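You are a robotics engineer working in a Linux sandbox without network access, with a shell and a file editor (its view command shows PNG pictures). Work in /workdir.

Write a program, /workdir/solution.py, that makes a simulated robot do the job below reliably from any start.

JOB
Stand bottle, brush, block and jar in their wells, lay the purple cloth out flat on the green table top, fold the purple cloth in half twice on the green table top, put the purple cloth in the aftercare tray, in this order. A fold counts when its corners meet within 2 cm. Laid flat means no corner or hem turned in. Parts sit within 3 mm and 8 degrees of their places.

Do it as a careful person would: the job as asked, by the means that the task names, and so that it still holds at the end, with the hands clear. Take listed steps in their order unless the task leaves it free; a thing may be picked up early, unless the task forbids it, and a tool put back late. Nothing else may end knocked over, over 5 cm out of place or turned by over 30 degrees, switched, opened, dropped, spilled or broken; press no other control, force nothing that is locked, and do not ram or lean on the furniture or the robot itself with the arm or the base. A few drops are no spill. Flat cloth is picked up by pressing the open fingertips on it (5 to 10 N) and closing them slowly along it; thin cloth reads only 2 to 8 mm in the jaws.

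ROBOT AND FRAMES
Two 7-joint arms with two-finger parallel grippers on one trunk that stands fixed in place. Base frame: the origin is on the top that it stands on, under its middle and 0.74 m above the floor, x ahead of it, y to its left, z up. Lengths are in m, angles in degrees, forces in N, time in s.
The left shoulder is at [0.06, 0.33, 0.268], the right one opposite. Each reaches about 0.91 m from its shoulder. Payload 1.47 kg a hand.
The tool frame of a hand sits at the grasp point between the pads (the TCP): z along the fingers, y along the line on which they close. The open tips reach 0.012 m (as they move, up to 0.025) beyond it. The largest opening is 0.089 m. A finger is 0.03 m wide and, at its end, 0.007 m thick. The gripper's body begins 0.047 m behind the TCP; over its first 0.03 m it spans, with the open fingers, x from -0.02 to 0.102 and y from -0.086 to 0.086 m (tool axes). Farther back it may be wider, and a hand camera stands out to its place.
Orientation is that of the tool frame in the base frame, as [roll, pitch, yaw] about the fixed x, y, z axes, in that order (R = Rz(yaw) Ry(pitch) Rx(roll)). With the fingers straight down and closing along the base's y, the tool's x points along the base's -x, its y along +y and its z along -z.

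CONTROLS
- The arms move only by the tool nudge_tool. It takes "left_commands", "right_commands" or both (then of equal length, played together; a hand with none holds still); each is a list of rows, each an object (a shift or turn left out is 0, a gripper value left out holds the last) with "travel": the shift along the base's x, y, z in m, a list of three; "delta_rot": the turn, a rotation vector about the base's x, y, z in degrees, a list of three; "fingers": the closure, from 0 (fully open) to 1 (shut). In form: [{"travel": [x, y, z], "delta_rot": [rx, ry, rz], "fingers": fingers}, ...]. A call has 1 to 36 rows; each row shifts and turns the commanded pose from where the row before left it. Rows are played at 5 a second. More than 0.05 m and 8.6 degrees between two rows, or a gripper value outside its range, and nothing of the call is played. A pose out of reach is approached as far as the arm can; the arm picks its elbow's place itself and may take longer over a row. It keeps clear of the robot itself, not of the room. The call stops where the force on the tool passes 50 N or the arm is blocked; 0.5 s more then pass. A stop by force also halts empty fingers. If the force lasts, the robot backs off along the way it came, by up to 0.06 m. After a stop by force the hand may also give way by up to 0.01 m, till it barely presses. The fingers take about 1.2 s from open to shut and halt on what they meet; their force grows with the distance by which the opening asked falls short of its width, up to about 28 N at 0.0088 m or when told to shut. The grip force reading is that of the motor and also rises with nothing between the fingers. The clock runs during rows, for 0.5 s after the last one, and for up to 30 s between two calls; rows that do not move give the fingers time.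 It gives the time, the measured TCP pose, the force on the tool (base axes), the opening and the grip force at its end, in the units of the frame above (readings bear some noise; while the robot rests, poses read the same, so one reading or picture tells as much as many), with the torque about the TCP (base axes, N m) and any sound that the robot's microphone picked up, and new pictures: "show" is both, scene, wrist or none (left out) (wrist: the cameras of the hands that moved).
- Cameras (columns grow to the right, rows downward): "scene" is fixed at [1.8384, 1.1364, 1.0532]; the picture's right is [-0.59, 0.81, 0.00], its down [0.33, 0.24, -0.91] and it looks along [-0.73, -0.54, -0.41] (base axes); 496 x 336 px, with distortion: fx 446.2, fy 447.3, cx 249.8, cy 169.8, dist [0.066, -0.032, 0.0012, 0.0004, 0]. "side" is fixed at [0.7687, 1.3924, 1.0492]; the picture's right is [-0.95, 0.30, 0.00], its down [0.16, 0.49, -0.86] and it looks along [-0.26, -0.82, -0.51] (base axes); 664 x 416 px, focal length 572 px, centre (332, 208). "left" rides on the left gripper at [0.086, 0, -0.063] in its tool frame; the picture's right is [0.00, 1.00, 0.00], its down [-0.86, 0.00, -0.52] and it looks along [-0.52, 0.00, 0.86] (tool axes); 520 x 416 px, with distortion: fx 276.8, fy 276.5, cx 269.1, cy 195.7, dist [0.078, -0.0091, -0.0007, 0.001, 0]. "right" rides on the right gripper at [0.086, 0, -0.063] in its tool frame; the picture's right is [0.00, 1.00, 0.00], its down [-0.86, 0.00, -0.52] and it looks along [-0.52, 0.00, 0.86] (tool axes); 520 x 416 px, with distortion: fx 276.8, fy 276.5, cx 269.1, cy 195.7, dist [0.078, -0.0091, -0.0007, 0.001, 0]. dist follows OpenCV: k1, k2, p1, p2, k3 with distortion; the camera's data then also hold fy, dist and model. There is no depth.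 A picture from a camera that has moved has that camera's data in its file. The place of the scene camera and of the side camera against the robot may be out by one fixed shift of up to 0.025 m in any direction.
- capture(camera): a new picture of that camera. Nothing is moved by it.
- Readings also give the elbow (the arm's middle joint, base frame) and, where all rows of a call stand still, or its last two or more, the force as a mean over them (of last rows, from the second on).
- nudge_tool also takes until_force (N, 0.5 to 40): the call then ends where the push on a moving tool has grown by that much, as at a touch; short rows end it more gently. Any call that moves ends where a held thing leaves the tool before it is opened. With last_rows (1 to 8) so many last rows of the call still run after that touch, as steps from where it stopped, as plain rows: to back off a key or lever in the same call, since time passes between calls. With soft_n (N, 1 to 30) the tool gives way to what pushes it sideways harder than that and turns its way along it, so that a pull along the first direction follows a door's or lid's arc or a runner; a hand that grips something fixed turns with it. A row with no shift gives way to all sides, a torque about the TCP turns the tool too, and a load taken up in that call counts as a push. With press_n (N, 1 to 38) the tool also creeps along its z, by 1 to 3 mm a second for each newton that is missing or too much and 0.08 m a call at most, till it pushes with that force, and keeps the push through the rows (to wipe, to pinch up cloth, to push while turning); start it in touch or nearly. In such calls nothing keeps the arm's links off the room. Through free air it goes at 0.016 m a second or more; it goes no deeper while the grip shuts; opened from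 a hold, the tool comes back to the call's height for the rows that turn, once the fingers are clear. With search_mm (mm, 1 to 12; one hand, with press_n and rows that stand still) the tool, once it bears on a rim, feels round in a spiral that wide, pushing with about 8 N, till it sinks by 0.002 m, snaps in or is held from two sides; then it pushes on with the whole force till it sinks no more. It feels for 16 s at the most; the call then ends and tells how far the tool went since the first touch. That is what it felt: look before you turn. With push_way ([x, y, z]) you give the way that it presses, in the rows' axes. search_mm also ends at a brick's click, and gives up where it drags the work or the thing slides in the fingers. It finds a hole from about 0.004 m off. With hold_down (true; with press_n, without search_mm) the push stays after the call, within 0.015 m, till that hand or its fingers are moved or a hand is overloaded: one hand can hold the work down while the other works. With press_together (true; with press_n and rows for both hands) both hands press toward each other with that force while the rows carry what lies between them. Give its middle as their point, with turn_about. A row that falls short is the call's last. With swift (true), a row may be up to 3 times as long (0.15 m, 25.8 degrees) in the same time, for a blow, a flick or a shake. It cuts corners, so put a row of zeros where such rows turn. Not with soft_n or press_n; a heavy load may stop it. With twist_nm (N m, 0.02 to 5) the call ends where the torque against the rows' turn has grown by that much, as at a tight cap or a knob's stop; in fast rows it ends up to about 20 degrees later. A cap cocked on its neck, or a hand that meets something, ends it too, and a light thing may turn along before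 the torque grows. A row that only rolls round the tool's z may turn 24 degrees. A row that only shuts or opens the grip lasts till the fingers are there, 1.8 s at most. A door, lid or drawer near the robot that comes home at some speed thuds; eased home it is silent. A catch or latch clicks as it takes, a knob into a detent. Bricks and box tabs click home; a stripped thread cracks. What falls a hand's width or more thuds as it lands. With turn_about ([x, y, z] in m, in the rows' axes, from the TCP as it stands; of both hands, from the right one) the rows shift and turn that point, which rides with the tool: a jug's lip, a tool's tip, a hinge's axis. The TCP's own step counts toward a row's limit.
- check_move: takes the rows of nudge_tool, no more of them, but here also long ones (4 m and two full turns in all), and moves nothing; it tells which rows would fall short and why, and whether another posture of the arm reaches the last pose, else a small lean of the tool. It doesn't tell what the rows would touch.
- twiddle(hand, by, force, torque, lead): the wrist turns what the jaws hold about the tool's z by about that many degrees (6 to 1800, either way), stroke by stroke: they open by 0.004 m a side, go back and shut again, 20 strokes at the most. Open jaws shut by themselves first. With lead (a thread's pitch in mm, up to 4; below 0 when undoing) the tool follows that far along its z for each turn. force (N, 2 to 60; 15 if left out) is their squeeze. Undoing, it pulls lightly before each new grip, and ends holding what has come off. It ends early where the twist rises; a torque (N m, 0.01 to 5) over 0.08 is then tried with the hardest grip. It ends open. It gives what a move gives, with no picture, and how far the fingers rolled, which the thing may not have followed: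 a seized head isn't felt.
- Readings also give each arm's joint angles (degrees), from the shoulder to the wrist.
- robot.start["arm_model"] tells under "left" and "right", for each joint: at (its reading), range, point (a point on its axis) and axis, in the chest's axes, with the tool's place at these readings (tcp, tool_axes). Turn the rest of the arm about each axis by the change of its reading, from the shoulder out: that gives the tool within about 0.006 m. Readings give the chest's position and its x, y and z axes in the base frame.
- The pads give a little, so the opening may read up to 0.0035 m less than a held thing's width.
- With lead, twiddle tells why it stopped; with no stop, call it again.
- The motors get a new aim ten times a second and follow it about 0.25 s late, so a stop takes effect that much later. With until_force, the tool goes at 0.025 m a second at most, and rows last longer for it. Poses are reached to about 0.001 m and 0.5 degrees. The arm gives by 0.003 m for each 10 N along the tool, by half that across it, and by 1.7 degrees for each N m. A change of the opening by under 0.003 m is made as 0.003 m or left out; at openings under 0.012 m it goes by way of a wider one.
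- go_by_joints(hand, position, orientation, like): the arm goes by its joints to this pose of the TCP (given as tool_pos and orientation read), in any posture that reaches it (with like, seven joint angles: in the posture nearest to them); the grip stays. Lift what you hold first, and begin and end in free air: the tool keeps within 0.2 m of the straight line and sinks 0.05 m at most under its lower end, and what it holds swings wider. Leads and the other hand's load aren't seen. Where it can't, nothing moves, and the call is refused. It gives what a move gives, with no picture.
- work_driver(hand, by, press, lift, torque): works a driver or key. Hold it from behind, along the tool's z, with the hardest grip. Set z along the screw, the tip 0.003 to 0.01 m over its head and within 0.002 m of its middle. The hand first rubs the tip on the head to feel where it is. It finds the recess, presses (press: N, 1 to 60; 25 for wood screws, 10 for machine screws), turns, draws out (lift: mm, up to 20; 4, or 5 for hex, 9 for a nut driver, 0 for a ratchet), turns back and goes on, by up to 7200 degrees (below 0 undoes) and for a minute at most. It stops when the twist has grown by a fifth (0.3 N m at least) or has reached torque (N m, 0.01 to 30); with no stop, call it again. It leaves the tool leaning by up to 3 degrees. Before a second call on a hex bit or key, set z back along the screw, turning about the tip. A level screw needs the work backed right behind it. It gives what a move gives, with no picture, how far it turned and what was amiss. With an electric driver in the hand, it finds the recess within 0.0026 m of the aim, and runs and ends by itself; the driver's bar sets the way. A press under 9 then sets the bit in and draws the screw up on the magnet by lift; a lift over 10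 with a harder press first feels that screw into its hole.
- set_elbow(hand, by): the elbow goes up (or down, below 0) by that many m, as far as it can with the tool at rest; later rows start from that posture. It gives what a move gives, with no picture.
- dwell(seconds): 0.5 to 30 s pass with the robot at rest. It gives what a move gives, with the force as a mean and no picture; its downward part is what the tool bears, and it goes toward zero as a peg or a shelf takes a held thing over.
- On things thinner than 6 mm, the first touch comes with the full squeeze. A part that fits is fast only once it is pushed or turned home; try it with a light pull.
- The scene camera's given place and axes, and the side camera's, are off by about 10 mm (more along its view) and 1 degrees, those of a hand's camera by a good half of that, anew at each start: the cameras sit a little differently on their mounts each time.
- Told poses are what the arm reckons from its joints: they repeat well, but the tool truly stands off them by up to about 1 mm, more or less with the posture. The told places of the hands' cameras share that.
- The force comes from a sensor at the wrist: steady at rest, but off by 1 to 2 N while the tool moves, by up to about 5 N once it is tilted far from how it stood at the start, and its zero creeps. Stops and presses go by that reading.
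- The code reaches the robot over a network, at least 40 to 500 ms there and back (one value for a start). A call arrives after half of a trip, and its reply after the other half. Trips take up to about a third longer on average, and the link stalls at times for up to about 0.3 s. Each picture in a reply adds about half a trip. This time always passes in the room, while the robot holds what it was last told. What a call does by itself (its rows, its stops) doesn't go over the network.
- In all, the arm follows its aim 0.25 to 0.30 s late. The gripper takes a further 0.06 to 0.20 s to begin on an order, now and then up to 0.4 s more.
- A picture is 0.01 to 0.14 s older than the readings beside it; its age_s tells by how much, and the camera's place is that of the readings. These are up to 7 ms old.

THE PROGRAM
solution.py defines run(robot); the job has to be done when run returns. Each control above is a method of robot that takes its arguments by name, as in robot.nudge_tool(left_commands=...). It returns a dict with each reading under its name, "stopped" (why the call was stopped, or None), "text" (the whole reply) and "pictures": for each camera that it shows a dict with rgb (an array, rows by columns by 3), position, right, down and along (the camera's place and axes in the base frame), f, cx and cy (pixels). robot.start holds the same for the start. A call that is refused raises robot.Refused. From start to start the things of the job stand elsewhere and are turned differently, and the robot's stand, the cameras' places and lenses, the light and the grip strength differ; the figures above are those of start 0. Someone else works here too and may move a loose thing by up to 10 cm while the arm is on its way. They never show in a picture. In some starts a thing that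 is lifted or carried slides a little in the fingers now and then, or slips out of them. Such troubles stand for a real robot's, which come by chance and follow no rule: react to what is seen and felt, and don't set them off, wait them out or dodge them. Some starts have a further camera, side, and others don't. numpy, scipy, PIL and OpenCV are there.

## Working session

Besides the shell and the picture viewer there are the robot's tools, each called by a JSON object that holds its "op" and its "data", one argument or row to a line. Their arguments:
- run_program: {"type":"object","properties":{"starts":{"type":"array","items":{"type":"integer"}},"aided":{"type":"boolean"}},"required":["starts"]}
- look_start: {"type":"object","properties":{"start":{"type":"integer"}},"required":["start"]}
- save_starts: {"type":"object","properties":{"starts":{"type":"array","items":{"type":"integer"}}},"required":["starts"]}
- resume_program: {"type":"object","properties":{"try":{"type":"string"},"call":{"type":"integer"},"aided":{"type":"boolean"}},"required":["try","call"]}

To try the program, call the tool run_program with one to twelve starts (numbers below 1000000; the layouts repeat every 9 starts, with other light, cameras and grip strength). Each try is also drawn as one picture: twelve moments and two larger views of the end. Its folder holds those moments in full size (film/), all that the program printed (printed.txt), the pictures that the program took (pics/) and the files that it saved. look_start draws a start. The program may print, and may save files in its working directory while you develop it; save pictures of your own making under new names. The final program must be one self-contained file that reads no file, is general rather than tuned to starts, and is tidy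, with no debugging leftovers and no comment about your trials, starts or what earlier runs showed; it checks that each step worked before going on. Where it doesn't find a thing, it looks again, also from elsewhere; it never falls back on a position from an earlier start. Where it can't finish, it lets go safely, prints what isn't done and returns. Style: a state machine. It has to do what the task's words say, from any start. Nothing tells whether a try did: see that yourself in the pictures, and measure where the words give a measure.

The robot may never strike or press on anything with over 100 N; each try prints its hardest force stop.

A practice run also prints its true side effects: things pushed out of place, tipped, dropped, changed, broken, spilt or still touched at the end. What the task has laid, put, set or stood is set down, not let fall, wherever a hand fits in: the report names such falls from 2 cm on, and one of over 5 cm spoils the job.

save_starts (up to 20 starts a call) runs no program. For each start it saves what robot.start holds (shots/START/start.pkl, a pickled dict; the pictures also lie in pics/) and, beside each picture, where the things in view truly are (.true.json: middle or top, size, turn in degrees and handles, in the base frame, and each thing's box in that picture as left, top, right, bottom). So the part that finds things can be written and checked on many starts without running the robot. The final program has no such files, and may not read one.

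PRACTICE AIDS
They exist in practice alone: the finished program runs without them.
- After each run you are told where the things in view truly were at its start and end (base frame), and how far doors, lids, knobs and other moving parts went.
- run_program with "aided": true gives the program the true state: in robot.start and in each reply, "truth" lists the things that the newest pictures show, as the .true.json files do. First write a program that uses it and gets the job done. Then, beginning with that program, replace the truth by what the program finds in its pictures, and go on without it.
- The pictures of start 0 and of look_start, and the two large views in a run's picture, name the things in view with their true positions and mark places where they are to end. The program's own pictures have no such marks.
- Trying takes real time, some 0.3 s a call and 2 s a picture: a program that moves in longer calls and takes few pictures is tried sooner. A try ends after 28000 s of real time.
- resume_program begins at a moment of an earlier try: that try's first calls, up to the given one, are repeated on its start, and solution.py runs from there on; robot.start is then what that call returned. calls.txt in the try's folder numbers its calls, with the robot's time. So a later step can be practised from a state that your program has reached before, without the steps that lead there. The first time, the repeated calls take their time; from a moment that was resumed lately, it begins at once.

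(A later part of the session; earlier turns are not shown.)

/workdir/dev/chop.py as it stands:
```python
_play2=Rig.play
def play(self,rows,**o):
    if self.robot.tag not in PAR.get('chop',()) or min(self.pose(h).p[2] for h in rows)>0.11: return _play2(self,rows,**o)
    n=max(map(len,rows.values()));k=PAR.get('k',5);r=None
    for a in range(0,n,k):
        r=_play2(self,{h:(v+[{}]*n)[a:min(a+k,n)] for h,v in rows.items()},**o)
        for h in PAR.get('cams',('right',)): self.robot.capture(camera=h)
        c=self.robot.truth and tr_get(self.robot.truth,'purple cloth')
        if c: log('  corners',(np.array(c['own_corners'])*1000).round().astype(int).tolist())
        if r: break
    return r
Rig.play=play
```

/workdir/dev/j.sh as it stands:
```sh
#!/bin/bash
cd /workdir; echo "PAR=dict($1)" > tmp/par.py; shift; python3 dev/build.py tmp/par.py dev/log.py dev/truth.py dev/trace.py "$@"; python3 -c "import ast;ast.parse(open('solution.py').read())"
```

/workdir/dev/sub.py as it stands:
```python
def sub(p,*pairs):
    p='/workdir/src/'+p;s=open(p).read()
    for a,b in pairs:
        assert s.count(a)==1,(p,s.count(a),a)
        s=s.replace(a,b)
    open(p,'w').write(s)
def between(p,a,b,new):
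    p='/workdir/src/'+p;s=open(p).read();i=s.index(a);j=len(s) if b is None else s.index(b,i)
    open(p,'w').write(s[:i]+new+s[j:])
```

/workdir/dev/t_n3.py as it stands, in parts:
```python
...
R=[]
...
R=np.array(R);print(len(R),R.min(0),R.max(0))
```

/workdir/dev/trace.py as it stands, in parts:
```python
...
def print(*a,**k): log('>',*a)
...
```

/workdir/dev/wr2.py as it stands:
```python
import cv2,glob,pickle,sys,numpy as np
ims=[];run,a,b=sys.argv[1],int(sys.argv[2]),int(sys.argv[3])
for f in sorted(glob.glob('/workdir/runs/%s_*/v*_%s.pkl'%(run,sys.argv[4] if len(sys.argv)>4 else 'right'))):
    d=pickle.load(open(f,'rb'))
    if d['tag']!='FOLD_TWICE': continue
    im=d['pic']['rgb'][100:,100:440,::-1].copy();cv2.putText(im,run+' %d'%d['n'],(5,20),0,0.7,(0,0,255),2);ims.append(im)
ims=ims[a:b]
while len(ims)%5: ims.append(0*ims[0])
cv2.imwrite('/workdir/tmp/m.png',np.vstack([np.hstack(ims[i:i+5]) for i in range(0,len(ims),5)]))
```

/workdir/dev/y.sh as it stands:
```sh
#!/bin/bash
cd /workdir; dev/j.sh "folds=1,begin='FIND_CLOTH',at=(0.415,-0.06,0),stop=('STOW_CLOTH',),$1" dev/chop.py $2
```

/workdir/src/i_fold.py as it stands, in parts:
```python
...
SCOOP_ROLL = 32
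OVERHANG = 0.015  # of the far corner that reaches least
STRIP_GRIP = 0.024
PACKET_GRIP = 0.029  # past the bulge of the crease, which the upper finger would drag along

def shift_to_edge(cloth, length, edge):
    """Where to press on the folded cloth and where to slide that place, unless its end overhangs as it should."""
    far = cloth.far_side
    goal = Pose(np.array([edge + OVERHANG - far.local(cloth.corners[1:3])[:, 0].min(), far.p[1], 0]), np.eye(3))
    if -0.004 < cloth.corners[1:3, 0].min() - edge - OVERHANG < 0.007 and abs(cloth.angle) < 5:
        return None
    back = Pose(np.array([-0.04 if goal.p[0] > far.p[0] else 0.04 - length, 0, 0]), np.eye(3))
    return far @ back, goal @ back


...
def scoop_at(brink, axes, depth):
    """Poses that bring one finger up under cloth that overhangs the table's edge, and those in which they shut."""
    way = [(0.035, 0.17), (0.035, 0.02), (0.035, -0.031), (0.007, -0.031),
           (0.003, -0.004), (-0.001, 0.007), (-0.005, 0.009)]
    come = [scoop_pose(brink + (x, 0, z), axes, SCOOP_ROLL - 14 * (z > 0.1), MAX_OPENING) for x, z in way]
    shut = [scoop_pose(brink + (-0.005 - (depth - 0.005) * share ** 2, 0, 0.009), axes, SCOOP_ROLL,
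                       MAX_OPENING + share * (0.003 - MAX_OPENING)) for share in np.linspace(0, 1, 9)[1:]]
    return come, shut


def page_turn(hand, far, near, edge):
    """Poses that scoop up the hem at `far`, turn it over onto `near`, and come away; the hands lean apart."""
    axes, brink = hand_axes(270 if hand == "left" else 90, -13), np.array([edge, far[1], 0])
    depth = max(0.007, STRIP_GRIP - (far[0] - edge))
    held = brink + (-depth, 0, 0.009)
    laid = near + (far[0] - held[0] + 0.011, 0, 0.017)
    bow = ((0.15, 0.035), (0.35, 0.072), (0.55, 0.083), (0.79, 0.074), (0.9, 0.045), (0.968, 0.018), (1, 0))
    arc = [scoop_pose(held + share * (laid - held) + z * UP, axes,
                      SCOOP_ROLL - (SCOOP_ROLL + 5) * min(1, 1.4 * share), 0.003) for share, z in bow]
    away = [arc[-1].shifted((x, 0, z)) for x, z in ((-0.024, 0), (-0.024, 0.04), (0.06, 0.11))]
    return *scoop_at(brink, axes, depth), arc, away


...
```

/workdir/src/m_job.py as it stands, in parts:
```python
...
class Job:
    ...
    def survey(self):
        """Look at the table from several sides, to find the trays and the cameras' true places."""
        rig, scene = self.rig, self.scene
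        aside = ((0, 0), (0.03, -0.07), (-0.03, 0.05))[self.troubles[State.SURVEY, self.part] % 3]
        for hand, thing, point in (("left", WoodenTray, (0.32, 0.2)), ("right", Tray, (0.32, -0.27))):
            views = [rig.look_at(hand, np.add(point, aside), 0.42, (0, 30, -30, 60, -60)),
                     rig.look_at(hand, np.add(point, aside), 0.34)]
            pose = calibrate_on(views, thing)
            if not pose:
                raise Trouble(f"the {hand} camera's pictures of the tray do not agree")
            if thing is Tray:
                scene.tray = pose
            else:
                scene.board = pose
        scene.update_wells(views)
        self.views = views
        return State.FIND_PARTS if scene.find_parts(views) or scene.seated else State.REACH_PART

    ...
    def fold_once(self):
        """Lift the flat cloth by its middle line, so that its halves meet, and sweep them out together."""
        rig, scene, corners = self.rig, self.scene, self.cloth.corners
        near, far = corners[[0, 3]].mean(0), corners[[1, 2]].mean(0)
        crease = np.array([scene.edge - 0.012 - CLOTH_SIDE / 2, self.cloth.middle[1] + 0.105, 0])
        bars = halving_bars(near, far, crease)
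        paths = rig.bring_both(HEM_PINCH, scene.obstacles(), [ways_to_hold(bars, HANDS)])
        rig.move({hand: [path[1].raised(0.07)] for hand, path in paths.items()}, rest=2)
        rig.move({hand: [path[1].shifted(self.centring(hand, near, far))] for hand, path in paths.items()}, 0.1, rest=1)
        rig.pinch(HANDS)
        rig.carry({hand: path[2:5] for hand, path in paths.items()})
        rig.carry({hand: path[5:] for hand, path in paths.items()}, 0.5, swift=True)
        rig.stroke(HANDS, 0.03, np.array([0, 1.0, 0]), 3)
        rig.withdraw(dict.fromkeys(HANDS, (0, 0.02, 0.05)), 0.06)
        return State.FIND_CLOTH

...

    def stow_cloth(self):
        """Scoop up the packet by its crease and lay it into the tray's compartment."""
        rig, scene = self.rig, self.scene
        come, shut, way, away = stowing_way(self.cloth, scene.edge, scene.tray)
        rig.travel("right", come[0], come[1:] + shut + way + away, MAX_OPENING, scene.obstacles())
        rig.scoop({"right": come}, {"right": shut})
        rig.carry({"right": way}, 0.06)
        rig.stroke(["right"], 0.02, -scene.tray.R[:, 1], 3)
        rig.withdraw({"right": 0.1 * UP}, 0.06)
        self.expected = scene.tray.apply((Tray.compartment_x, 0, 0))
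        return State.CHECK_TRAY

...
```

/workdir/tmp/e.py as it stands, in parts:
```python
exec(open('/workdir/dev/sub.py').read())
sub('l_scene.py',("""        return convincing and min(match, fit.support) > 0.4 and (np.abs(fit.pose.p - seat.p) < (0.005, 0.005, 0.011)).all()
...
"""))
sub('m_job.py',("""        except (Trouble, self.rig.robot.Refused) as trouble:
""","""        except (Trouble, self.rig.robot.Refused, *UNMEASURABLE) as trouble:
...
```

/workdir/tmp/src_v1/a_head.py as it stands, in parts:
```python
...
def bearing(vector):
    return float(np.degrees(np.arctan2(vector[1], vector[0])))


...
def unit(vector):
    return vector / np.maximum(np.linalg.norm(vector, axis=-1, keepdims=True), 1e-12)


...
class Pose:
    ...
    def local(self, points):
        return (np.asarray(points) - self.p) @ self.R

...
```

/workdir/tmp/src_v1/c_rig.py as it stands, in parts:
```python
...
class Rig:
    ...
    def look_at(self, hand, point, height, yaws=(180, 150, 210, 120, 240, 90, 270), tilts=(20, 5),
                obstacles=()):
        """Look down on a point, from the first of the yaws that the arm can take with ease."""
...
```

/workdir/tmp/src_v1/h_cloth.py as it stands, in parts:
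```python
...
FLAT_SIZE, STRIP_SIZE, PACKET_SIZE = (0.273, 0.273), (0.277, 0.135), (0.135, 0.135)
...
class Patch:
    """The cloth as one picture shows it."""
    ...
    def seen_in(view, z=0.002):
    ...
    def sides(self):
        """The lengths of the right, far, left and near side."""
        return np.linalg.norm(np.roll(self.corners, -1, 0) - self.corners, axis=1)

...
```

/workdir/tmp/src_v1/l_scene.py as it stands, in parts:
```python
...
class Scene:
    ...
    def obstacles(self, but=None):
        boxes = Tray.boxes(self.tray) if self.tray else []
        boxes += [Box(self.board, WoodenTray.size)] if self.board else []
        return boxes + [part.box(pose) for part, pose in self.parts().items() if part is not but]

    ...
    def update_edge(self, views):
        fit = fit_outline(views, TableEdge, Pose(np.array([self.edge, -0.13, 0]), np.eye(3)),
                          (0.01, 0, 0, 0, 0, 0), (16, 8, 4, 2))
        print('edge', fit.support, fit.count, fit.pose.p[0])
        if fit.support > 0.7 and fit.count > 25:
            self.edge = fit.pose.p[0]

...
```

{"op": "resume_program", "data": {
  "try": "122_start1009",
  "call": 262,
  "aided": true
}}

```text
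start 1009: the program ran to its end; ended at 745 s after 44 calls; force stops 0; side effects: none; picture: runs/125_start1009/film.png
truly, at the start (base frame, m): aftercare tray middle [0.288, -0.376, 0.014], turned 89.0 degrees; chain wash bottle middle [0.164, -0.109, 0.04], turned 126.0 degrees; chain brush middle [0.238, -0.128, 0.038], turned 94.0 degrees; buffing block middle [0.415, -0.167, 0.03], turned 61.0 degrees; polish jar middle [0.486, -0.286, 0.021], turned 66.0 degrees; purple cloth middle [0.341, 0.232, 0.012], its own corners [[0.458, 0.135, 0.026], [0.464, 0.327, 0.003], [0.195, 0.302, 0.001], [0.205, 0.142, 0.007]], 63% lying open; green table top top [0.185, -0.072, 0.0], turned -90.0 degrees; aftercare tray top [0.32, -0.376, 0.004], turned -91.0 degrees; wooden tray middle [0.299, 0.153, 0.009], turned 81.0 degrees
truly, at the end (base frame, m): aftercare tray middle [0.288, -0.376, 0.014], turned 90.0 degrees; chain wash bottle middle [0.196, -0.443, 0.044], turned 126.0 degrees; chain brush middle [0.196, -0.4, 0.042], turned 74.0 degrees; buffing block middle [0.195, -0.364, 0.034], turned 90.0 degrees; polish jar middle [0.196, -0.313, 0.025], turned 130.0 degrees; purple cloth middle [0.49, -0.058, 0.004], its own corners [[0.419, -0.127, 0.004], [0.426, -0.121, 0.009], [0.431, -0.121, 0.009], [0.424, -0.125, 0.001]], 27% lying open; green table top top [0.185, -0.072, 0.0], turned -90.0 degrees; aftercare tray top [0.32, -0.376, 0.004], turned -90.0 degrees; wooden tray middle [0.299, 0.153, 0.009], turned 81.0 degrees; battery pack middle [0.27, 0.468, 0.025], turned 90.0 degrees; red lead middle [0.385, 0.538, 0.003]; yellow lead middle [0.465, 0.538, 0.003]; lens stand middle [0.269, 0.57, 0.055], turned 90.0 degrees
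```

```bash
cd /workdir; grep  "^>\|STATE\|corners" runs/125_start1009/log.txt | cut -c1-130 ; python3 dev/wr2.py 125 1 6
```

```text
STATE FIND_CLOTH 655.6 n 0
> edge 0.7551020408163265 49 0.5413093090240128
> cloth [[0.2711, -0.1309], [0.5491, -0.138], [0.5609, 0.0061], [0.2776, 0.0053]] [0.278  0.1445 0.2833 0.1364] 0.509
> TRUE cloth [[273, -134, 5], [549, -136, 7], [553, -132, 6], [278, -132, 1]] dist [276, 280, 7, 6, 271, 275] {'lies_open': 0.53}
STATE SHIFT_CLOTH 658.5 n 2
STATE FIND_CLOTH 672.6 n 8
> edge 0.7142857142857143 49 0.5417578773580329
> cloth [[0.2768, -0.1295], [0.5562, -0.1354], [0.5672, 0.0066], [0.283, 0.0075]] [0.2795 0.1424 0.2842 0.1371] 0.509
> TRUE cloth [[278, -133, 5], [554, -136, 6], [559, -131, 5], [283, -131, 1]] dist [276, 281, 7, 7, 271, 276] {'lies_open': 0.54}
STATE FOLD_TWICE 675.7 n 10
> pair 0.02051969666543865
  corners [[278, -133, 5], [554, -136, 6], [559, -131, 5], [283, -131, 1]]
  corners [[278, -133, 5], [555, -136, 6], [559, -131, 5], [283, -131, 1]]
  corners [[278, -133, 5], [539, -136, 26], [543, -129, 25], [283, -131, 1]]
  corners [[278, -133, 5], [529, -136, 17], [532, -131, 20], [282, -131, 1]]
> scooped [0.0032, 0.0023]
  corners [[278, -134, 5], [310, -135, 26], [310, -130, 30], [282, -132, 1]]
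  corners [[279, -132, 4], [286, -125, 10], [291, -125, 10], [284, -129, 1]]
STATE FIND_CLOTH 715.6 n 31
> edge 0.9743589743589743 78 0.5418330884933653
> cloth [[0.2769, -0.1288], [0.4174, -0.1293], [0.4086, 0.0116], [0.2739, 0.0151]] [0.1406 0.1412 0.1347 0.1439] 0.258
> TRUE cloth [[279, -132, 4], [286, -125, 10], [291, -125, 10], [284, -129, 1]] dist [12, 15, 7, 5, 10, 12] {'lies_open': 0.27}
STATE SHIFT_CLOTH 723.7 n 34
STATE FIND_CLOTH 741.3 n 40
> edge 0.9183673469387755 49 0.5415243881290307
> cloth [[0.4184, -0.1235], [0.5606, -0.1323], [0.5597, 0.0133], [0.4238, 0.019]] [0.1424 0.1456 0.136  0.1426] 0.265
> TRUE cloth [[419, -127, 4], [426, -121, 9], [431, -121, 9], [424, -125, 1]] dist [10, 14, 6, 5, 9, 11] {'lies_open': 0.27}
STATE STOW_CLOTH 744.4 n 42
```

View /workdir/tmp/m.png

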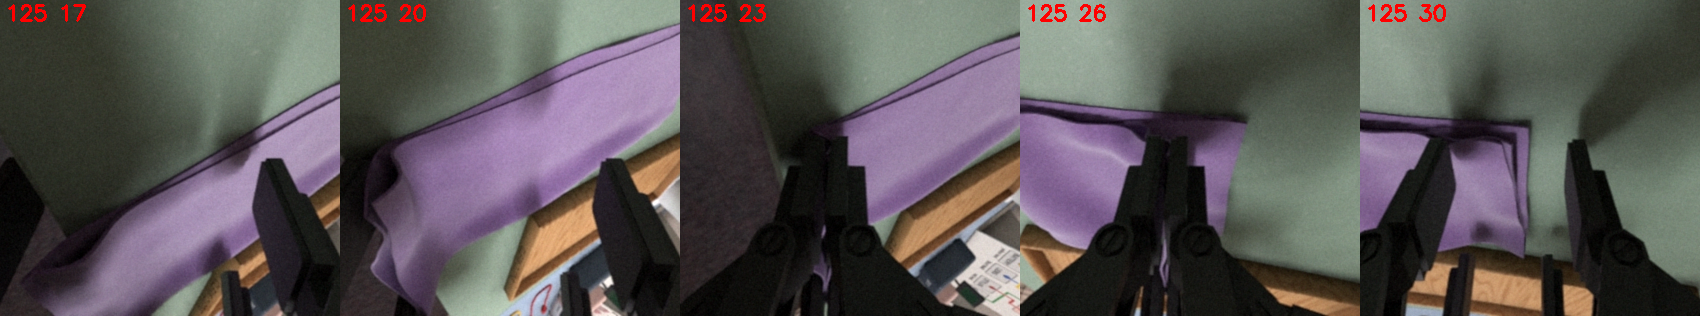

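```bash
cd /workdir; python3 - <<'E'
exec(open('/workdir/dev/sub.py').read())
sub('i_fold.py',
("OVERHANG = 0.015  # of the far corner that reaches least\nSTRIP_GRIP = 0.024\n","OVERHANG = 0.013  # of the far corner that reaches least\n"),
("""    goal = Pose(np.array([edge + OVERHANG - far.local(cloth.corners[1:3])[:, 0].min(), far.p[1], 0]), np.eye(3))
    if -0.004 < cloth.corners[1:3, 0].min() - edge - OVERHANG < 0.007 and abs(cloth.angle) < 5:
        return None
""","""    if -0.003 < corners[:, 0].min() - edge - OVERHANG < 0.007 and abs(cloth.angle) < 5:
        return None
    goal = Pose(np.array([edge + OVERHANG - far.local(corners)[:, 0].min(), far.p[1], 0]), np.eye(3))
"""),
("    far = cloth.far_side\n","    far, corners = cloth.far_side, cloth.corners[1:3]\n"),
("""    depth = max(0.007, STRIP_GRIP - (far[0] - edge))
    held = brink + (-depth, 0, 0.009)
    laid = near + (far[0] - held[0] + 0.011, 0, 0.017)
""","""    held = brink + (-0.012, 0, 0.009)
    laid = near + (far[0] - held[0] + 0.011, 0, 0.017)
"""),
("scoop_at(brink, axes, depth), arc","scoop_at(brink, axes, edge - held[0]), arc"))
sub('m_job.py',
("""        rig, scene, corners = self.rig, self.scene, self.cloth.corners
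        length = min(self.cloth.sides[0], FLAT_SIZE[0]) * unit(corners[1] - corners[0])
        moves = {hand: page_turn(hand, near + length + (0, 0.014 * side, 0), near + (0, 0.009 * side - 0.002, 0),
                                 scene.edge)
""","""        rig, scene = self.rig, self.scene
        corners, edge = self.from_both_sides()
        length = min(self.cloth.sides[0], FLAT_SIZE[0]) * unit(corners[1] - corners[0])
        moves = {hand: page_turn(hand, near + length + (0, 0.014 * side, 0), near + (0, 0.009 * side - 0.002, 0), edge)
"""),
("""    def stow_cloth(self):
""","""    def from_both_sides(self):
        \"\"\"The cloth's corners and the table's edge; a look from the opposite side cancels the camera's error.\"\"\"
        rig, scene, corners, edge = self.rig, self.scene, self.cloth.corners, self.scene.edge
        yaws = bearing(rig.aim["right"].R[:, 0]) + np.array([0, 25, -25])
        view = rig.look_at("right", self.cloth.middle, 0.39, yaws, obstacles=scene.obstacles())
        other = Patch.seen_in(view)
        print('other', other and (other.corners - corners)[:, :2].round(4).tolist())
        if not other or np.abs(other.corners - corners).max() > 0.015:
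            return corners, edge
        scene.update_edge([view])
        print('cloth', ((corners + other.corners) / 2)[:, :2].round(4).tolist(), 'mean')
        print('edge', 1, 99, (edge + scene.edge) / 2)
        return (corners + other.corners) / 2, (edge + scene.edge) / 2

    def stow_cloth(self):
"""))
E
sed -i "s/stop=('STOW_CLOTH',),/stop=('FINISH',),/" dev/y.sh; dev/y.sh "film=()"
```

```text
(no output)
```

{"op": "resume_program", "data": {
  "try": "122_start1002",
  "call": 174,
  "aided": true
}}

```text
start 1002: the program ran to its end; ended at 468 s after 45 calls; force stops 0; side effects: none; picture: runs/126_start1002/film.png
truly, at the start (base frame, m): aftercare tray middle [0.369, -0.384, 0.014], turned 89.0 degrees; chain wash bottle middle [0.346, -0.156, 0.04], turned 124.0 degrees; chain brush middle [0.2, -0.131, 0.038], turned 78.0 degrees; buffing block middle [0.333, -0.235, 0.03], turned 71.0 degrees; polish jar middle [0.481, -0.157, 0.021], turned 67.0 degrees; purple cloth middle [0.341, 0.231, 0.015], its own corners [[0.459, 0.182, 0.006], [0.465, 0.319, 0.023], [0.198, 0.301, 0.006], [0.205, 0.143, 0.007]], 60% lying open; green table top top [0.185, -0.073, 0.0], turned -90.0 degrees; aftercare tray top [0.401, -0.384, 0.004], turned -91.0 degrees; wooden tray middle [0.303, 0.222, 0.009], turned 91.0 degrees
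truly, at the end (base frame, m): aftercare tray middle [0.368, -0.385, 0.014], turned 89.0 degrees; chain wash bottle middle [0.274, -0.45, 0.044], turned 122.0 degrees; chain brush middle [0.276, -0.409, 0.042], turned 33.0 degrees; buffing block middle [0.276, -0.37, 0.034], turned 89.0 degrees; polish jar middle [0.277, -0.321, 0.025], turned 67.0 degrees; purple cloth middle [0.404, -0.382, 0.008], its own corners [[0.33, -0.31, 0.008], [0.342, -0.322, 0.009], [0.341, -0.331, 0.01], [0.334, -0.313, 0.005]], 29% lying open; green table top top [0.185, -0.073, 0.0], turned -90.0 degrees; aftercare tray top [0.4, -0.386, 0.004], turned -91.0 degrees; wooden tray middle [0.303, 0.222, 0.009], turned 91.0 degrees; battery pack middle [0.27, 0.468, 0.025], turned 90.0 degrees; red lead middle [0.385, 0.538, 0.003]; yellow lead middle [0.465, 0.538, 0.003]; lens stand middle [0.269, 0.57, 0.055], turned 90.0 degrees
```

{"op": "resume_program", "data": {
  "try": "122_start1009",
  "call": 262,
  "aided": true
}}

```text
start 1009: the program ran to its end; ended at 801 s after 53 calls; force stops 0; side effects: none; picture: runs/127_start1009/film.png
truly, at the start (base frame, m): aftercare tray middle [0.288, -0.376, 0.014], turned 89.0 degrees; chain wash bottle middle [0.164, -0.109, 0.04], turned 126.0 degrees; chain brush middle [0.238, -0.128, 0.038], turned 94.0 degrees; buffing block middle [0.415, -0.167, 0.03], turned 61.0 degrees; polish jar middle [0.486, -0.286, 0.021], turned 66.0 degrees; purple cloth middle [0.341, 0.232, 0.012], its own corners [[0.458, 0.135, 0.026], [0.464, 0.327, 0.003], [0.195, 0.302, 0.001], [0.205, 0.142, 0.007]], 63% lying open; green table top top [0.185, -0.072, 0.0], turned -90.0 degrees; aftercare tray top [0.32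, -0.376, 0.004], turned -91.0 degrees; wooden tray middle [0.299, 0.153, 0.009], turned 81.0 degrees
truly, at the end (base frame, m): aftercare tray middle [0.288, -0.376, 0.014], turned 90.0 degrees; chain wash bottle middle [0.196, -0.443, 0.044], turned 126.0 degrees; chain brush middle [0.196, -0.4, 0.042], turned 74.0 degrees; buffing block middle [0.195, -0.364, 0.034], turned 90.0 degrees; polish jar middle [0.196, -0.313, 0.025], turned 130.0 degrees; purple cloth middle [0.32, -0.378, 0.008], its own corners [[0.246, -0.312, 0.008], [0.259, -0.311, 0.015], [0.258, -0.316, 0.015], [0.249, -0.315, 0.005]], 28% lying open; green table top top [0.185, -0.072, 0.0], turned -90.0 degrees; aftercare tray top [0.32, -0.376, 0.004], turned -90.0 degrees; wooden tray middle [0.299, 0.153, 0.009], turned 81.0 degrees; battery pack middle [0.27, 0.468, 0.025], turned 90.0 degrees; red lead middle [0.385, 0.538, 0.003]; yellow lead middle [0.465, 0.538, 0.003]; lens stand middle [0.269, 0.57, 0.055], turned 90.0 degrees
```

```bash
cd /workdir; for r in runs/126_* runs/127_*; do grep  "^>\|STATE\|go_by" $r/log.txt | grep -v sits| cut -c1-130; done
```

```text
STATE FIND_CLOTH 361.8 n 0
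> edge 1.0 51 0.5464454805613241
> cloth [[0.2766, -0.122], [0.5579, -0.1281], [0.5609, 0.0135], [0.2808, 0.0137]] [0.2813 0.1416 0.2801 0.1357] 0.504
> TRUE cloth [[274, -124, 4], [552, -128, 4], [555, -128, 0], [276, -120, 1]] dist [278, 281, 5, 5, 276, 279] {'lies_open': 0.53}
STATE FOLD_TWICE 363.2 n 2
> other [[-0.0019, 0.0009], [-0.0002, -0.0012], [0.0012, 0.0011], [0.0001, 0.0013]]
> edge 1.0 47 0.5451350276802718
> cloth [[0.2757, -0.1215], [0.5578, -0.1287], [0.5615, 0.014], [0.2808, 0.0143]] mean
> edge 1 99 0.545790254120798
> pair 0.02053555280739837
  #5 376s go_by  r p[0.5428, -0.1174, 0.1961] F[0.4, 0.5, 1.3] w0.0888 q[1, 24, 18, 92, 11, 78, 107]  
  #7 380s go_by  l p[0.5429, -0.0037, 0.1955] F[0.3, -0.5, 1.4] w0.0300 q[-116, -46, 120, 76, 54, 96, 97]  
> scooped [0.0021, 0.0027]
STATE FIND_CLOTH 401.3 n 15
> edge 1.0 78 0.5462503811612279
> cloth [[0.2769, -0.1227], [0.4145, -0.1275], [0.4118, 0.0125], [0.2822, 0.023]] [0.1377 0.14   0.13   0.1458] 0.259
> TRUE cloth [[275, -125, 4], [281, -114, 5], [287, -117, 6], [277, -121, 1]] dist [13, 15, 5, 7, 9, 12] {'lies_open': 0.27}
STATE SHIFT_CLOTH 408.8 n 18
STATE FIND_CLOTH 423.9 n 24
> edge 1.0 49 0.5459900286522906
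> cloth [[0.4229, -0.122], [0.5632, -0.1293], [0.5637, 0.0146], [0.4309, 0.0243]] [0.1405 0.1439 0.1332 0.1465] 0.269
> TRUE cloth [[420, -124, 4], [427, -114, 5], [433, -116, 6], [422, -120, 1]] dist [12, 15, 5, 6, 9, 13] {'lies_open': 0.27}
STATE STOW_CLOTH 426.7 n 26
> scooped [0.0105]
STATE CHECK_TRAY 457.2 n 35
  #38 461s go_by  r p[0.4379, -0.4024, 0.2275] F[0.1, -0.3, -0.1] w0.0199 q[-8, -23, -2, 142, -2, 52, 109]  
  #39 464s go_by  r p[0.361, -0.3831, 0.2363] F[0.7, -0.2, 0.2] w0.0199 q[14, -36, -20, 145, -13, 69, 2]  
> cloth [[0.3331, -0.4503], [0.4714, -0.4469], [0.4696, -0.3089], [0.3355, -0.3112]] [0.1383 0.138  0.1341 0.1391] 0.26
> TRUE cloth [[330, -310, 8], [342, -322, 9], [341, -331, 10], [334, -313, 5]] dist [17, 24, 6, 9, 13, 20] {'lies_open': 0.29}
STATE FINISH 467.9 n 43
STATE FIND_CLOTH 655.6 n 0
> edge 0.7551020408163265 49 0.5413093090240128
> cloth [[0.2711, -0.1309], [0.5491, -0.138], [0.5609, 0.0061], [0.2776, 0.0053]] [0.278  0.1445 0.2833 0.1364] 0.509
> TRUE cloth [[273, -134, 5], [549, -136, 7], [553, -132, 6], [278, -132, 1]] dist [276, 280, 7, 6, 271, 275] {'lies_open': 0.53}
STATE SHIFT_CLOTH 658.4 n 2
STATE FIND_CLOTH 672.6 n 8
> edge 0.74 50 0.5413983654111416
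> cloth [[0.2733, -0.1305], [0.5525, -0.1381], [0.5652, 0.0046], [0.2799, 0.0056]] [0.2793 0.1432 0.2853 0.1362] 0.511
> TRUE cloth [[276, -134, 5], [553, -136, 7], [556, -132, 6], [280, -132, 1]] dist [277, 280, 6, 5, 273, 276] {'lies_open': 0.53}
STATE FOLD_TWICE 675.7 n 10
> other [[0.0041, -0.0024], [0.0046, -0.0032], [0.0033, 0.0009], [0.0035, -0.0017]]
> edge 1.0 47 0.5457767486331636
> cloth [[0.2754, -0.1317], [0.5549, -0.1397], [0.5668, 0.005], [0.2816, 0.0048]] mean
> edge 1 99 0.5435875570221527
> pair 0.020606791671230293
  #13 690s go_by  r p[0.54, -0.1291, 0.1965] F[0.5, 1.3, 0.2] w0.0888 q[-2, 23, 20, 94, 11, 78, 106]  
> scooped [0.0028, 0.0028]
STATE FIND_CLOTH 718.2 n 22
> edge 0.9358974358974359 78 0.5422804138520951
> cloth [[0.273, -0.1289], [0.4106, -0.1375], [0.4119, 0.0042], [0.2827, 0.0226]] [0.1378 0.1417 0.1305 0.1517] 0.263
> TRUE cloth [[275, -133, 4], [276, -119, 11], [279, -119, 12], [280, -131, 1]] dist [16, 17, 6, 3, 16, 16] {'lies_open': 0.28}
STATE SHIFT_CLOTH 726.4 n 25
STATE FIND_CLOTH 744.2 n 31
> edge 0.8163265306122449 49 0.5419628455224698
> cloth [[0.4242, -0.1357], [0.5654, -0.1397], [0.56, 0.007], [0.4259, 0.0145]] [0.1412 0.1467 0.1343 0.1503] 0.271
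> TRUE cloth [[425, -140, 5], [425, -126, 11], [428, -126, 11], [430, -137, 1]] dist [15, 16, 7, 3, 16, 15] {'lies_open': 0.29}
STATE STOW_CLOTH 747.3 n 33
> scooped [0.0039]
STATE CHECK_TRAY 782.7 n 42
  #45 789s go_by  r p[0.346, -0.3731, 0.2554] F[0.7, 1.1, 0.9] w0.0196 q[5, -27, -10, 136, -5, 83, -3]  
  #48 796s go_by  r p[0.61, -0.2725, 0.3939] F[-2.0, -2.9, -1.3] w0.0888 q[-7, -16, 10, 130, -78, 12, 70]  
  #49 799s go_by  r p[0.2678, -0.3735, 0.3013] F[0.1, -1.0, 0.0] w0.0888 q[-47, -42, 11, 139, -159, -67, 136]  
> cloth [[0.2507, -0.4496], [0.3873, -0.4444], [0.3996, -0.3102], [0.2492, -0.3122]] [0.1367 0.1348 0.1505 0.1374] 0.26
> TRUE cloth [[246, -312, 8], [259, -311, 15], [258, -316, 15], [249, -315, 5]] dist [15, 14, 5, 5, 15, 13] {'lies_open': 0.28}
STATE FINISH 800.1 n 51
```

```bash
cd /workdir; sed -i "s/stop=('FINISH',),/stop=('SHIFT_CLOTH',),/" dev/y.sh; dev/y.sh "chop=('FOLD_TWICE',),k=4,cams=('right','left')"
```

```text
(no output)
```

{"op": "resume_program", "data": {
  "try": "122_start1002",
  "call": 174,
  "aided": true
}}

```text
start 1002: the program ran to its end; ended at 432 s after 77 calls; force stops 0; side effects: none; picture: runs/128_start1002/film.png
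truly, at the start (base frame, m): aftercare tray middle [0.369, -0.384, 0.014], turned 89.0 degrees; chain wash bottle middle [0.346, -0.156, 0.04], turned 124.0 degrees; chain brush middle [0.2, -0.131, 0.038], turned 78.0 degrees; buffing block middle [0.333, -0.235, 0.03], turned 71.0 degrees; polish jar middle [0.481, -0.157, 0.021], turned 67.0 degrees; purple cloth middle [0.341, 0.231, 0.015], its own corners [[0.459, 0.182, 0.006], [0.465, 0.319, 0.023], [0.198, 0.301, 0.006], [0.205, 0.143, 0.007]], 60% lying open; green table top top [0.185, -0.073, 0.0], turned -90.0 degrees; aftercare tray top [0.401, -0.384, 0.004], turned -91.0 degrees; wooden tray middle [0.303, 0.222, 0.009], turned 91.0 degrees
truly, at the end (base frame, m): aftercare tray middle [0.368, -0.385, 0.014], turned 89.0 degrees; chain wash bottle middle [0.274, -0.45, 0.044], turned 122.0 degrees; chain brush middle [0.276, -0.409, 0.042], turned 33.0 degrees; buffing block middle [0.276, -0.37, 0.034], turned 89.0 degrees; polish jar middle [0.277, -0.321, 0.025], turned 67.0 degrees; purple cloth middle [0.346, -0.055, 0.005], its own corners [[0.274, -0.123, 0.003], [0.279, -0.117, 0.005], [0.282, -0.118, 0.006], [0.276, -0.119, 0.001]], 27% lying open; green table top top [0.185, -0.073, 0.0], turned -90.0 degrees; aftercare tray top [0.4, -0.386, 0.004], turned -91.0 degrees; wooden tray middle [0.303, 0.222, 0.009], turned 91.0 degrees; battery pack middle [0.27, 0.468, 0.025], turned 90.0 degrees; red lead middle [0.385, 0.538, 0.003]; yellow lead middle [0.465, 0.538, 0.003]; lens stand middle [0.269, 0.57, 0.055], turned 90.0 degrees
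```

```bash
cd /workdir; grep -v capture runs/128_start1002/log.txt | sed 's/ q\[[^]]*\]//g; s/ F\[[^]]*\]//g' | cut -c1-130 | tail -40 | head -32; python3 dev/wr2.py 128 4 19 left; cp tmp/m.png tmp/m1.png;  python3 dev/wr2.py 128 5 20; python3 -c "
import cv2,numpy as np
a,b=cv2.imread('tmp/m.png'),cv2.imread('tmp/m1.png');cv2.imwrite('tmp/m.png',cv2.resize(np.vstack([a,b]),None,fx=0.85,fy=0.85))"
```

```text
  #25 400s nudge  l p[0.5141, -0.0028, 0.0415] w0.0888 r p[0.5148, -0.1164, 0.0413] w0.0888  
  corners [[274, -124, 4], [547, -127, 17], [550, -127, 17], [276, -120, 1]]
  #28 402s nudge  l p[0.5101, -0.0034, 0.0435] w0.0888 r p[0.5111, -0.1175, 0.0432] w0.0888  
  corners [[274, -124, 4], [545, -127, 20], [547, -128, 19], [276, -120, 1]]
  #31 403s nudge  l p[0.5321, -0.0005, 0.0418] w0.0447 r p[0.5329, -0.1193, 0.0407] w0.0443  
  corners [[274, -124, 4], [535, -125, 20], [536, -126, 19], [276, -120, 1]]
  #34 405s nudge  l p[0.545, -0.0004, 0.0312] w0.0027 r p[0.5465, -0.1192, 0.0313] w0.0023  
  corners [[274, -124, 4], [536, -125, 15], [538, -126, 17], [276, -120, 1]]
  #37 406s nudge  l p[0.5455, -0.0, 0.0314] w0.0027 r p[0.5464, -0.1194, 0.0312] w0.0023  
  corners [[274, -124, 4], [536, -125, 15], [537, -126, 17], [276, -120, 1]]
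> scooped [0.0023, 0.0027]
  #40 408s nudge  l p[0.5089, 0.0008, 0.0689] w0.0023 r p[0.5079, -0.1197, 0.0678] w0.0023  
  corners [[273, -124, 4], [499, -125, 51], [501, -127, 53], [276, -120, 1]]
  #43 410s nudge  l p[0.4603, 0.003, 0.1089] w0.0027 r p[0.4571, -0.1195, 0.1084] w0.0023  
  corners [[274, -124, 4], [452, -124, 90], [453, -126, 93], [276, -121, 1]]
  #46 411s nudge  l p[0.397, 0.0047, 0.12] w0.0027 r p[0.3907, -0.1194, 0.119] w0.0023  
  corners [[274, -124, 4], [390, -124, 100], [390, -126, 103], [276, -121, 1]]
  #49 413s nudge  l p[0.3422, 0.007, 0.1009] w0.0027 r p[0.3339, -0.1184, 0.1009] w0.0023  
  corners [[274, -124, 4], [335, -123, 82], [335, -125, 85], [276, -121, 1]]
  #52 415s nudge  l p[0.3073, 0.0078, 0.0424] w0.0027 r p[0.298, -0.118, 0.043] w0.0023  
  corners [[274, -125, 4], [299, -123, 24], [299, -125, 27], [276, -121, 1]]
  #55 416s nudge  l p[0.3074, 0.0078, 0.0424] w0.0027 r p[0.2979, -0.118, 0.0427] w0.0023  
  corners [[274, -125, 4], [299, -123, 24], [299, -125, 27], [276, -121, 1]]
  #58 418s nudge  l p[0.2887, 0.0097, 0.0422] w0.0407 r p[0.2781, -0.1194, 0.0416] w0.0403  
  corners [[274, -123, 3], [279, -117, 5], [282, -118, 6], [276, -119, 1]]
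  #61 419s nudge  l p[0.2841, 0.0098, 0.0421] w0.0496 r p[0.2732, -0.1191, 0.0415] w0.0504  
  corners [[274, -123, 3], [279, -117, 5], [282, -118, 6], [276, -119, 1]]
  #64 420s nudge  l p[0.2838, 0.0095, 0.0824] w0.0496 r p[0.2735, -0.1196, 0.0824] w0.0504  
  corners [[274, -123, 3], [279, -117, 5], [282, -118, 6], [276, -119, 1]]
  #67 422s nudge  l p[0.3298, 0.0098, 0.1199] w0.0496 r p[0.319, -0.1199, 0.1205] w0.0504  
  corners [[274, -123, 3], [279, -117, 5], [282, -118, 6], [276, -119, 1]]
  #70 424s nudge  l p[0.3685, 0.0091, 0.1532] w0.0496 r p[0.3575, -0.1195, 0.1523] w0.0504  
```

View /workdir/tmp/m.png

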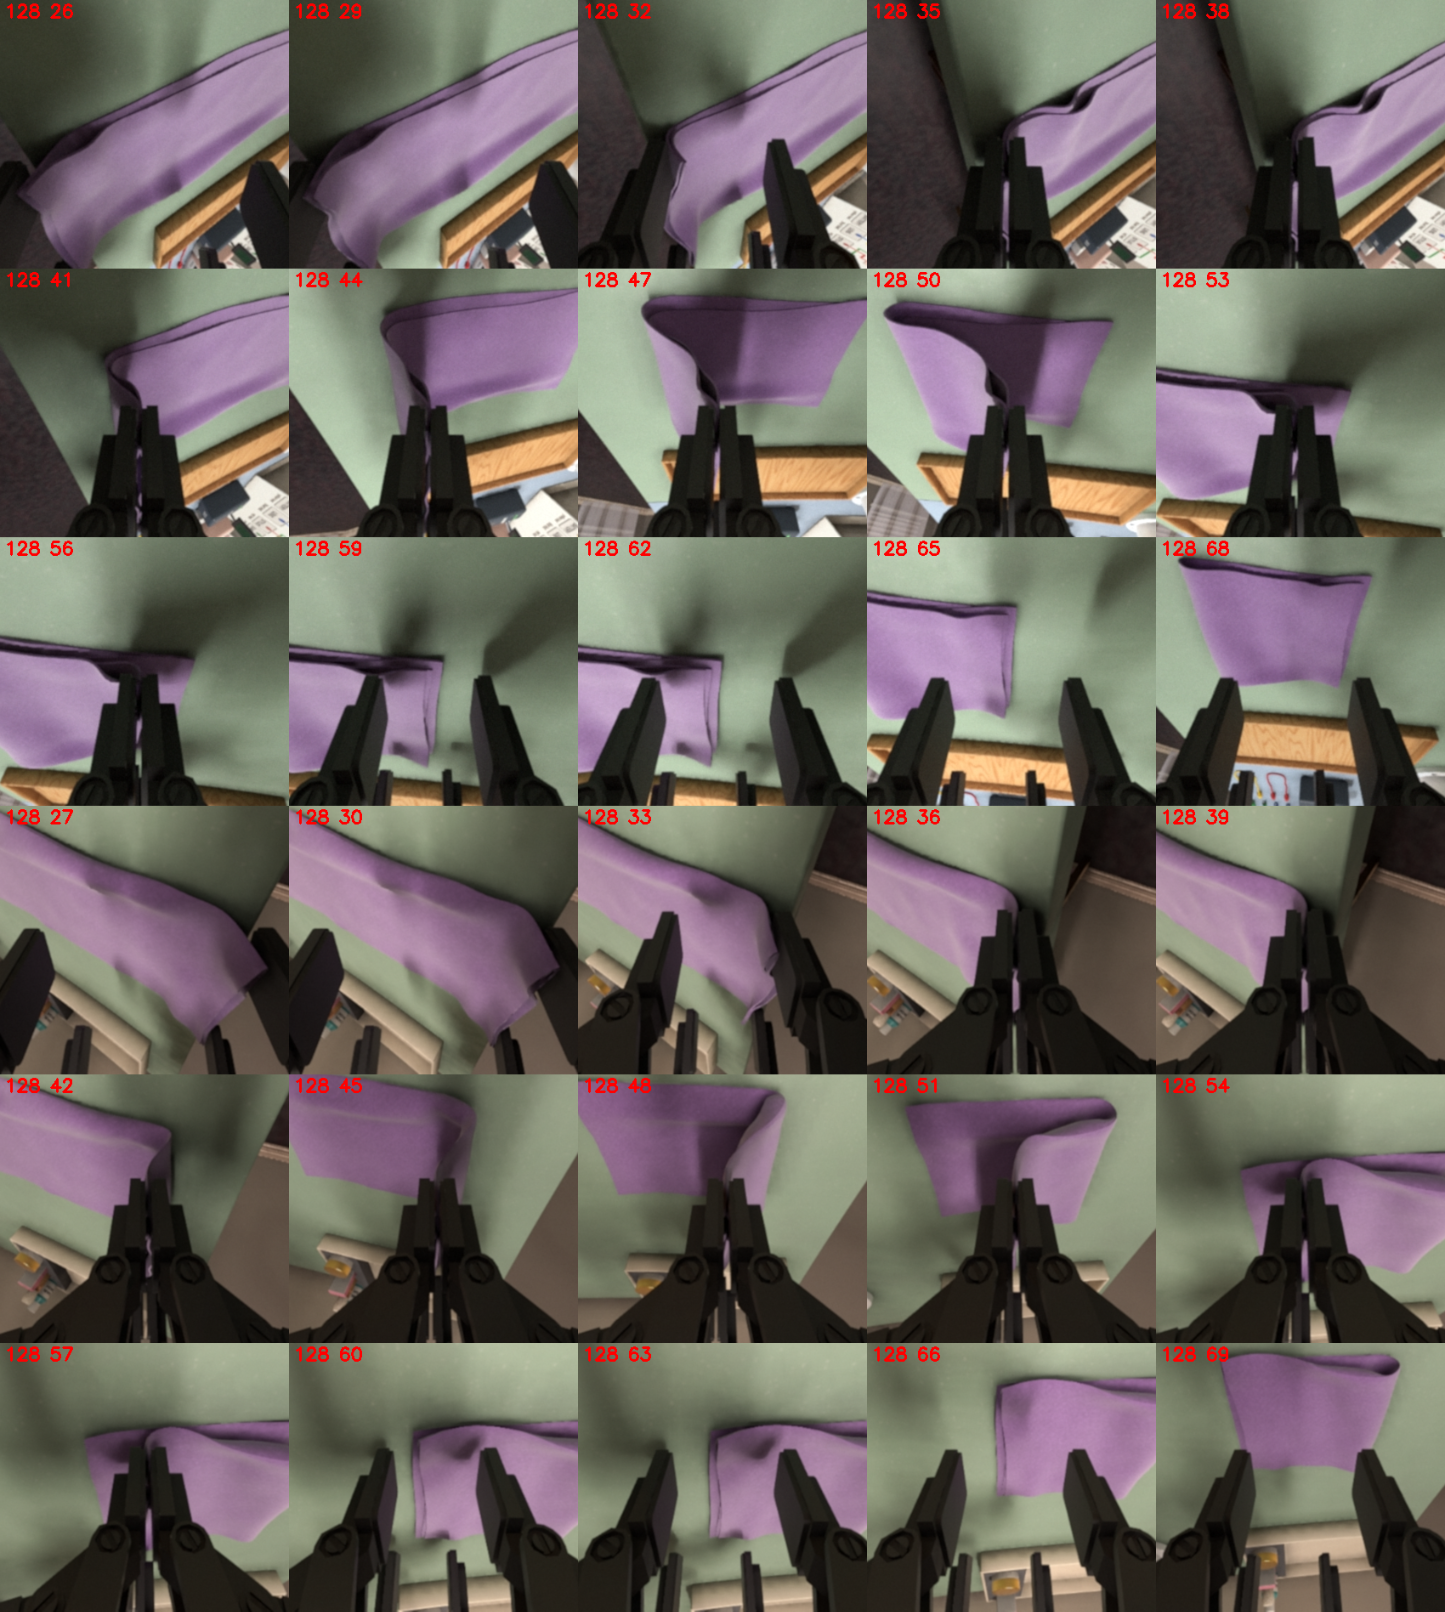

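```bash
cd /workdir; grep -B3 "STATE FOLD_TWICE" runs/112_start137/log.txt | grep TRUE | cut -c1-100; python3 - <<'E'
exec(open('/workdir/dev/sub.py').read())
sub('i_fold.py',("OVERHANG = 0.013 ","OVERHANG = 0.018 "),("held = brink + (-0.012, 0, 0.009)","held = brink + (-0.006, 0, 0.009)"),
("way = [(0.035, 0.17), (0.035, 0.02), (0.035, -0.031), (0.007, -0.031),","way = [(0.038, 0.17), (0.038, 0.02), (0.038, -0.033), (0.007, -0.033),"))
E
sed -i "s/stop=('SHIFT_CLOTH',),/stop=('FINISH',),/" dev/y.sh; dev/y.sh "film=('FOLD_TWICE',),filmz=0.06"
```

```text
> TRUE cloth [[563, -148, 0], [561, -141, -6], [282, -150, 1], [287, -150, 3]] dist [9, 281, 276, 27
```

{"op": "resume_program", "data": {
  "try": "122_start1002",
  "call": 174,
  "aided": true
}}

```text
start 1002: the program ran to its end; ended at 487 s after 66 calls; force stops 0; side effects: none; picture: runs/129_start1002/film.png
truly, at the start (base frame, m): aftercare tray middle [0.369, -0.384, 0.014], turned 89.0 degrees; chain wash bottle middle [0.346, -0.156, 0.04], turned 124.0 degrees; chain brush middle [0.2, -0.131, 0.038], turned 78.0 degrees; buffing block middle [0.333, -0.235, 0.03], turned 71.0 degrees; polish jar middle [0.481, -0.157, 0.021], turned 67.0 degrees; purple cloth middle [0.341, 0.231, 0.015], its own corners [[0.459, 0.182, 0.006], [0.465, 0.319, 0.023], [0.198, 0.301, 0.006], [0.205, 0.143, 0.007]], 60% lying open; green table top top [0.185, -0.073, 0.0], turned -90.0 degrees; aftercare tray top [0.401, -0.384, 0.004], turned -91.0 degrees; wooden tray middle [0.303, 0.222, 0.009], turned 91.0 degrees
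truly, at the end (base frame, m): aftercare tray middle [0.368, -0.385, 0.014], turned 89.0 degrees; chain wash bottle middle [0.274, -0.45, 0.044], turned 122.0 degrees; chain brush middle [0.276, -0.409, 0.042], turned 33.0 degrees; buffing block middle [0.276, -0.37, 0.034], turned 89.0 degrees; polish jar middle [0.277, -0.321, 0.025], turned 67.0 degrees; purple cloth middle [0.405, -0.393, 0.008], its own corners [[0.336, -0.325, 0.007], [0.344, -0.322, 0.008], [0.341, -0.329, 0.01], [0.341, -0.326, 0.005]], 26% lying open; green table top top [0.185, -0.073, 0.0], turned -90.0 degrees; aftercare tray top [0.4, -0.386, 0.004], turned -91.0 degrees; wooden tray middle [0.303, 0.222, 0.009], turned 91.0 degrees; battery pack middle [0.27, 0.468, 0.025], turned 90.0 degrees; red lead middle [0.385, 0.538, 0.003]; yellow lead middle [0.465, 0.538, 0.003]; lens stand middle [0.269, 0.57, 0.055], turned 90.0 degrees
```

{"op": "resume_program", "data": {
  "try": "122_start1009",
  "call": 262,
  "aided": true
}}

```text
start 1009: the program ran to its end; ended at 810 s after 65 calls; force stops 0; side effects: none; picture: runs/130_start1009/film.png
truly, at the start (base frame, m): aftercare tray middle [0.288, -0.376, 0.014], turned 89.0 degrees; chain wash bottle middle [0.164, -0.109, 0.04], turned 126.0 degrees; chain brush middle [0.238, -0.128, 0.038], turned 94.0 degrees; buffing block middle [0.415, -0.167, 0.03], turned 61.0 degrees; polish jar middle [0.486, -0.286, 0.021], turned 66.0 degrees; purple cloth middle [0.341, 0.232, 0.012], its own corners [[0.458, 0.135, 0.026], [0.464, 0.327, 0.003], [0.195, 0.302, 0.001], [0.205, 0.142, 0.007]], 63% lying open; green table top top [0.185, -0.072, 0.0], turned -90.0 degrees; aftercare tray top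 [0.32, -0.376, 0.004], turned -91.0 degrees; wooden tray middle [0.299, 0.153, 0.009], turned 81.0 degrees
truly, at the end (base frame, m): aftercare tray middle [0.288, -0.376, 0.014], turned 90.0 degrees; chain wash bottle middle [0.196, -0.443, 0.044], turned 126.0 degrees; chain brush middle [0.196, -0.4, 0.042], turned 74.0 degrees; buffing block middle [0.195, -0.364, 0.034], turned 90.0 degrees; polish jar middle [0.196, -0.313, 0.025], turned 130.0 degrees; purple cloth middle [0.32, -0.38, 0.008], its own corners [[0.251, -0.313, 0.008], [0.254, -0.313, 0.013], [0.255, -0.32, 0.015], [0.254, -0.315, 0.005]], 26% lying open; green table top top [0.185, -0.072, 0.0], turned -90.0 degrees; aftercare tray top [0.32, -0.376, 0.004], turned -90.0 degrees; wooden tray middle [0.299, 0.153, 0.009], turned 81.0 degrees; battery pack middle [0.27, 0.468, 0.025], turned 90.0 degrees; red lead middle [0.385, 0.538, 0.003]; yellow lead middle [0.465, 0.538, 0.003]; lens stand middle [0.269, 0.57, 0.055], turned 90.0 degrees
```

```bash
cd /workdir; for r in runs/129_* runs/130_*; do grep  "TRUE\|STATE FOLD\|STATE ST\|corners\|scooped" $r/log.txt | cut -c1-130; done; python3 dev/wr2.py 129 2 7; cp tmp/m.png tmp/m1.png;  python3 dev/wr2.py 130 2 7; python3 -c "
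import cv2,numpy as np
a,b=cv2.imread('tmp/m1.png'),cv2.imread('tmp/m.png');cv2.imwrite('tmp/m.png',cv2.resize(np.vstack([a,b]),None,fx=0.85,fy=0.85))"
```

```text
> TRUE cloth [[274, -124, 4], [552, -128, 4], [555, -128, 0], [276, -120, 1]] dist [278, 281, 5, 5, 276, 279] {'lies_open': 0.53}
> TRUE cloth [[280, -122, 4], [558, -128, 3], [560, -129, -4], [282, -118, 1]] dist [278, 280, 5, 7, 276, 278] {'lies_open': 0.53}
STATE FOLD_TWICE 377.6 n 10
  corners [[280, -122, 4], [558, -128, 3], [560, -129, -4], [282, -118, 1]]
  corners [[280, -122, 4], [558, -128, 3], [560, -129, -4], [282, -118, 1]]
  corners [[280, -122, 4], [548, -126, 25], [550, -127, 25], [282, -118, 1]]
  corners [[283, -124, 4], [549, -126, 27], [549, -127, 25], [284, -120, 1]]
> scooped [0.0027, 0.0027]
  corners [[282, -123, 3], [305, -121, 37], [306, -123, 37], [284, -118, 1]]
  corners [[281, -120, 3], [272, -110, 4], [277, -113, 7], [283, -116, 1]]
> TRUE cloth [[281, -120, 3], [272, -110, 4], [277, -113, 7], [283, -116, 1]] dist [13, 9, 5, 7, 13, 9] {'lies_open': 0.27}
> TRUE cloth [[436, -134, 3], [426, -125, 4], [431, -127, 7], [437, -130, 1]] dist [13, 9, 5, 6, 12, 9] {'lies_open': 0.27}
STATE STOW_CLOTH 444.2 n 46
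> scooped [0.0036]
> TRUE cloth [[336, -325, 7], [344, -322, 8], [341, -329, 10], [341, -326, 5]] dist [9, 7, 5, 8, 6, 6] {'lies_open': 0.26}
> TRUE cloth [[273, -134, 5], [549, -136, 7], [553, -132, 6], [278, -132, 1]] dist [276, 280, 7, 6, 271, 275] {'lies_open': 0.53}
> TRUE cloth [[282, -135, 5], [559, -136, 5], [563, -132, 3], [286, -133, 1]] dist [277, 281, 6, 6, 273, 277] {'lies_open': 0.53}
STATE FOLD_TWICE 676.3 n 10
  corners [[282, -135, 5], [559, -136, 5], [563, -132, 3], [286, -133, 1]]
  corners [[282, -135, 5], [559, -136, 5], [563, -132, 3], [286, -133, 1]]
  corners [[282, -135, 5], [543, -136, 29], [548, -131, 29], [286, -133, 1]]
  corners [[283, -132, 5], [544, -135, 22], [546, -130, 24], [287, -130, 1]]
> scooped [0.0028, 0.0023]
  corners [[282, -133, 5], [308, -135, 33], [308, -130, 37], [287, -130, 1]]
  corners [[282, -130, 4], [281, -126, 9], [285, -125, 11], [287, -128, 1]]
> TRUE cloth [[282, -130, 4], [281, -126, 9], [285, -125, 11], [287, -128, 1]] dist [6, 9, 6, 5, 10, 11] {'lies_open': 0.27}
> TRUE cloth [[422, -129, 4], [421, -125, 10], [426, -125, 11], [427, -127, 1]] dist [7, 9, 6, 5, 11, 10] {'lies_open': 0.27}
STATE STOW_CLOTH 756.1 n 45
> scooped [0.0037]
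> TRUE cloth [[251, -313, 8], [254, -313, 13], [255, -320, 15], [254, -315, 5]] dist [6, 11, 5, 7, 8, 11] {'lies_open': 0.26}
```

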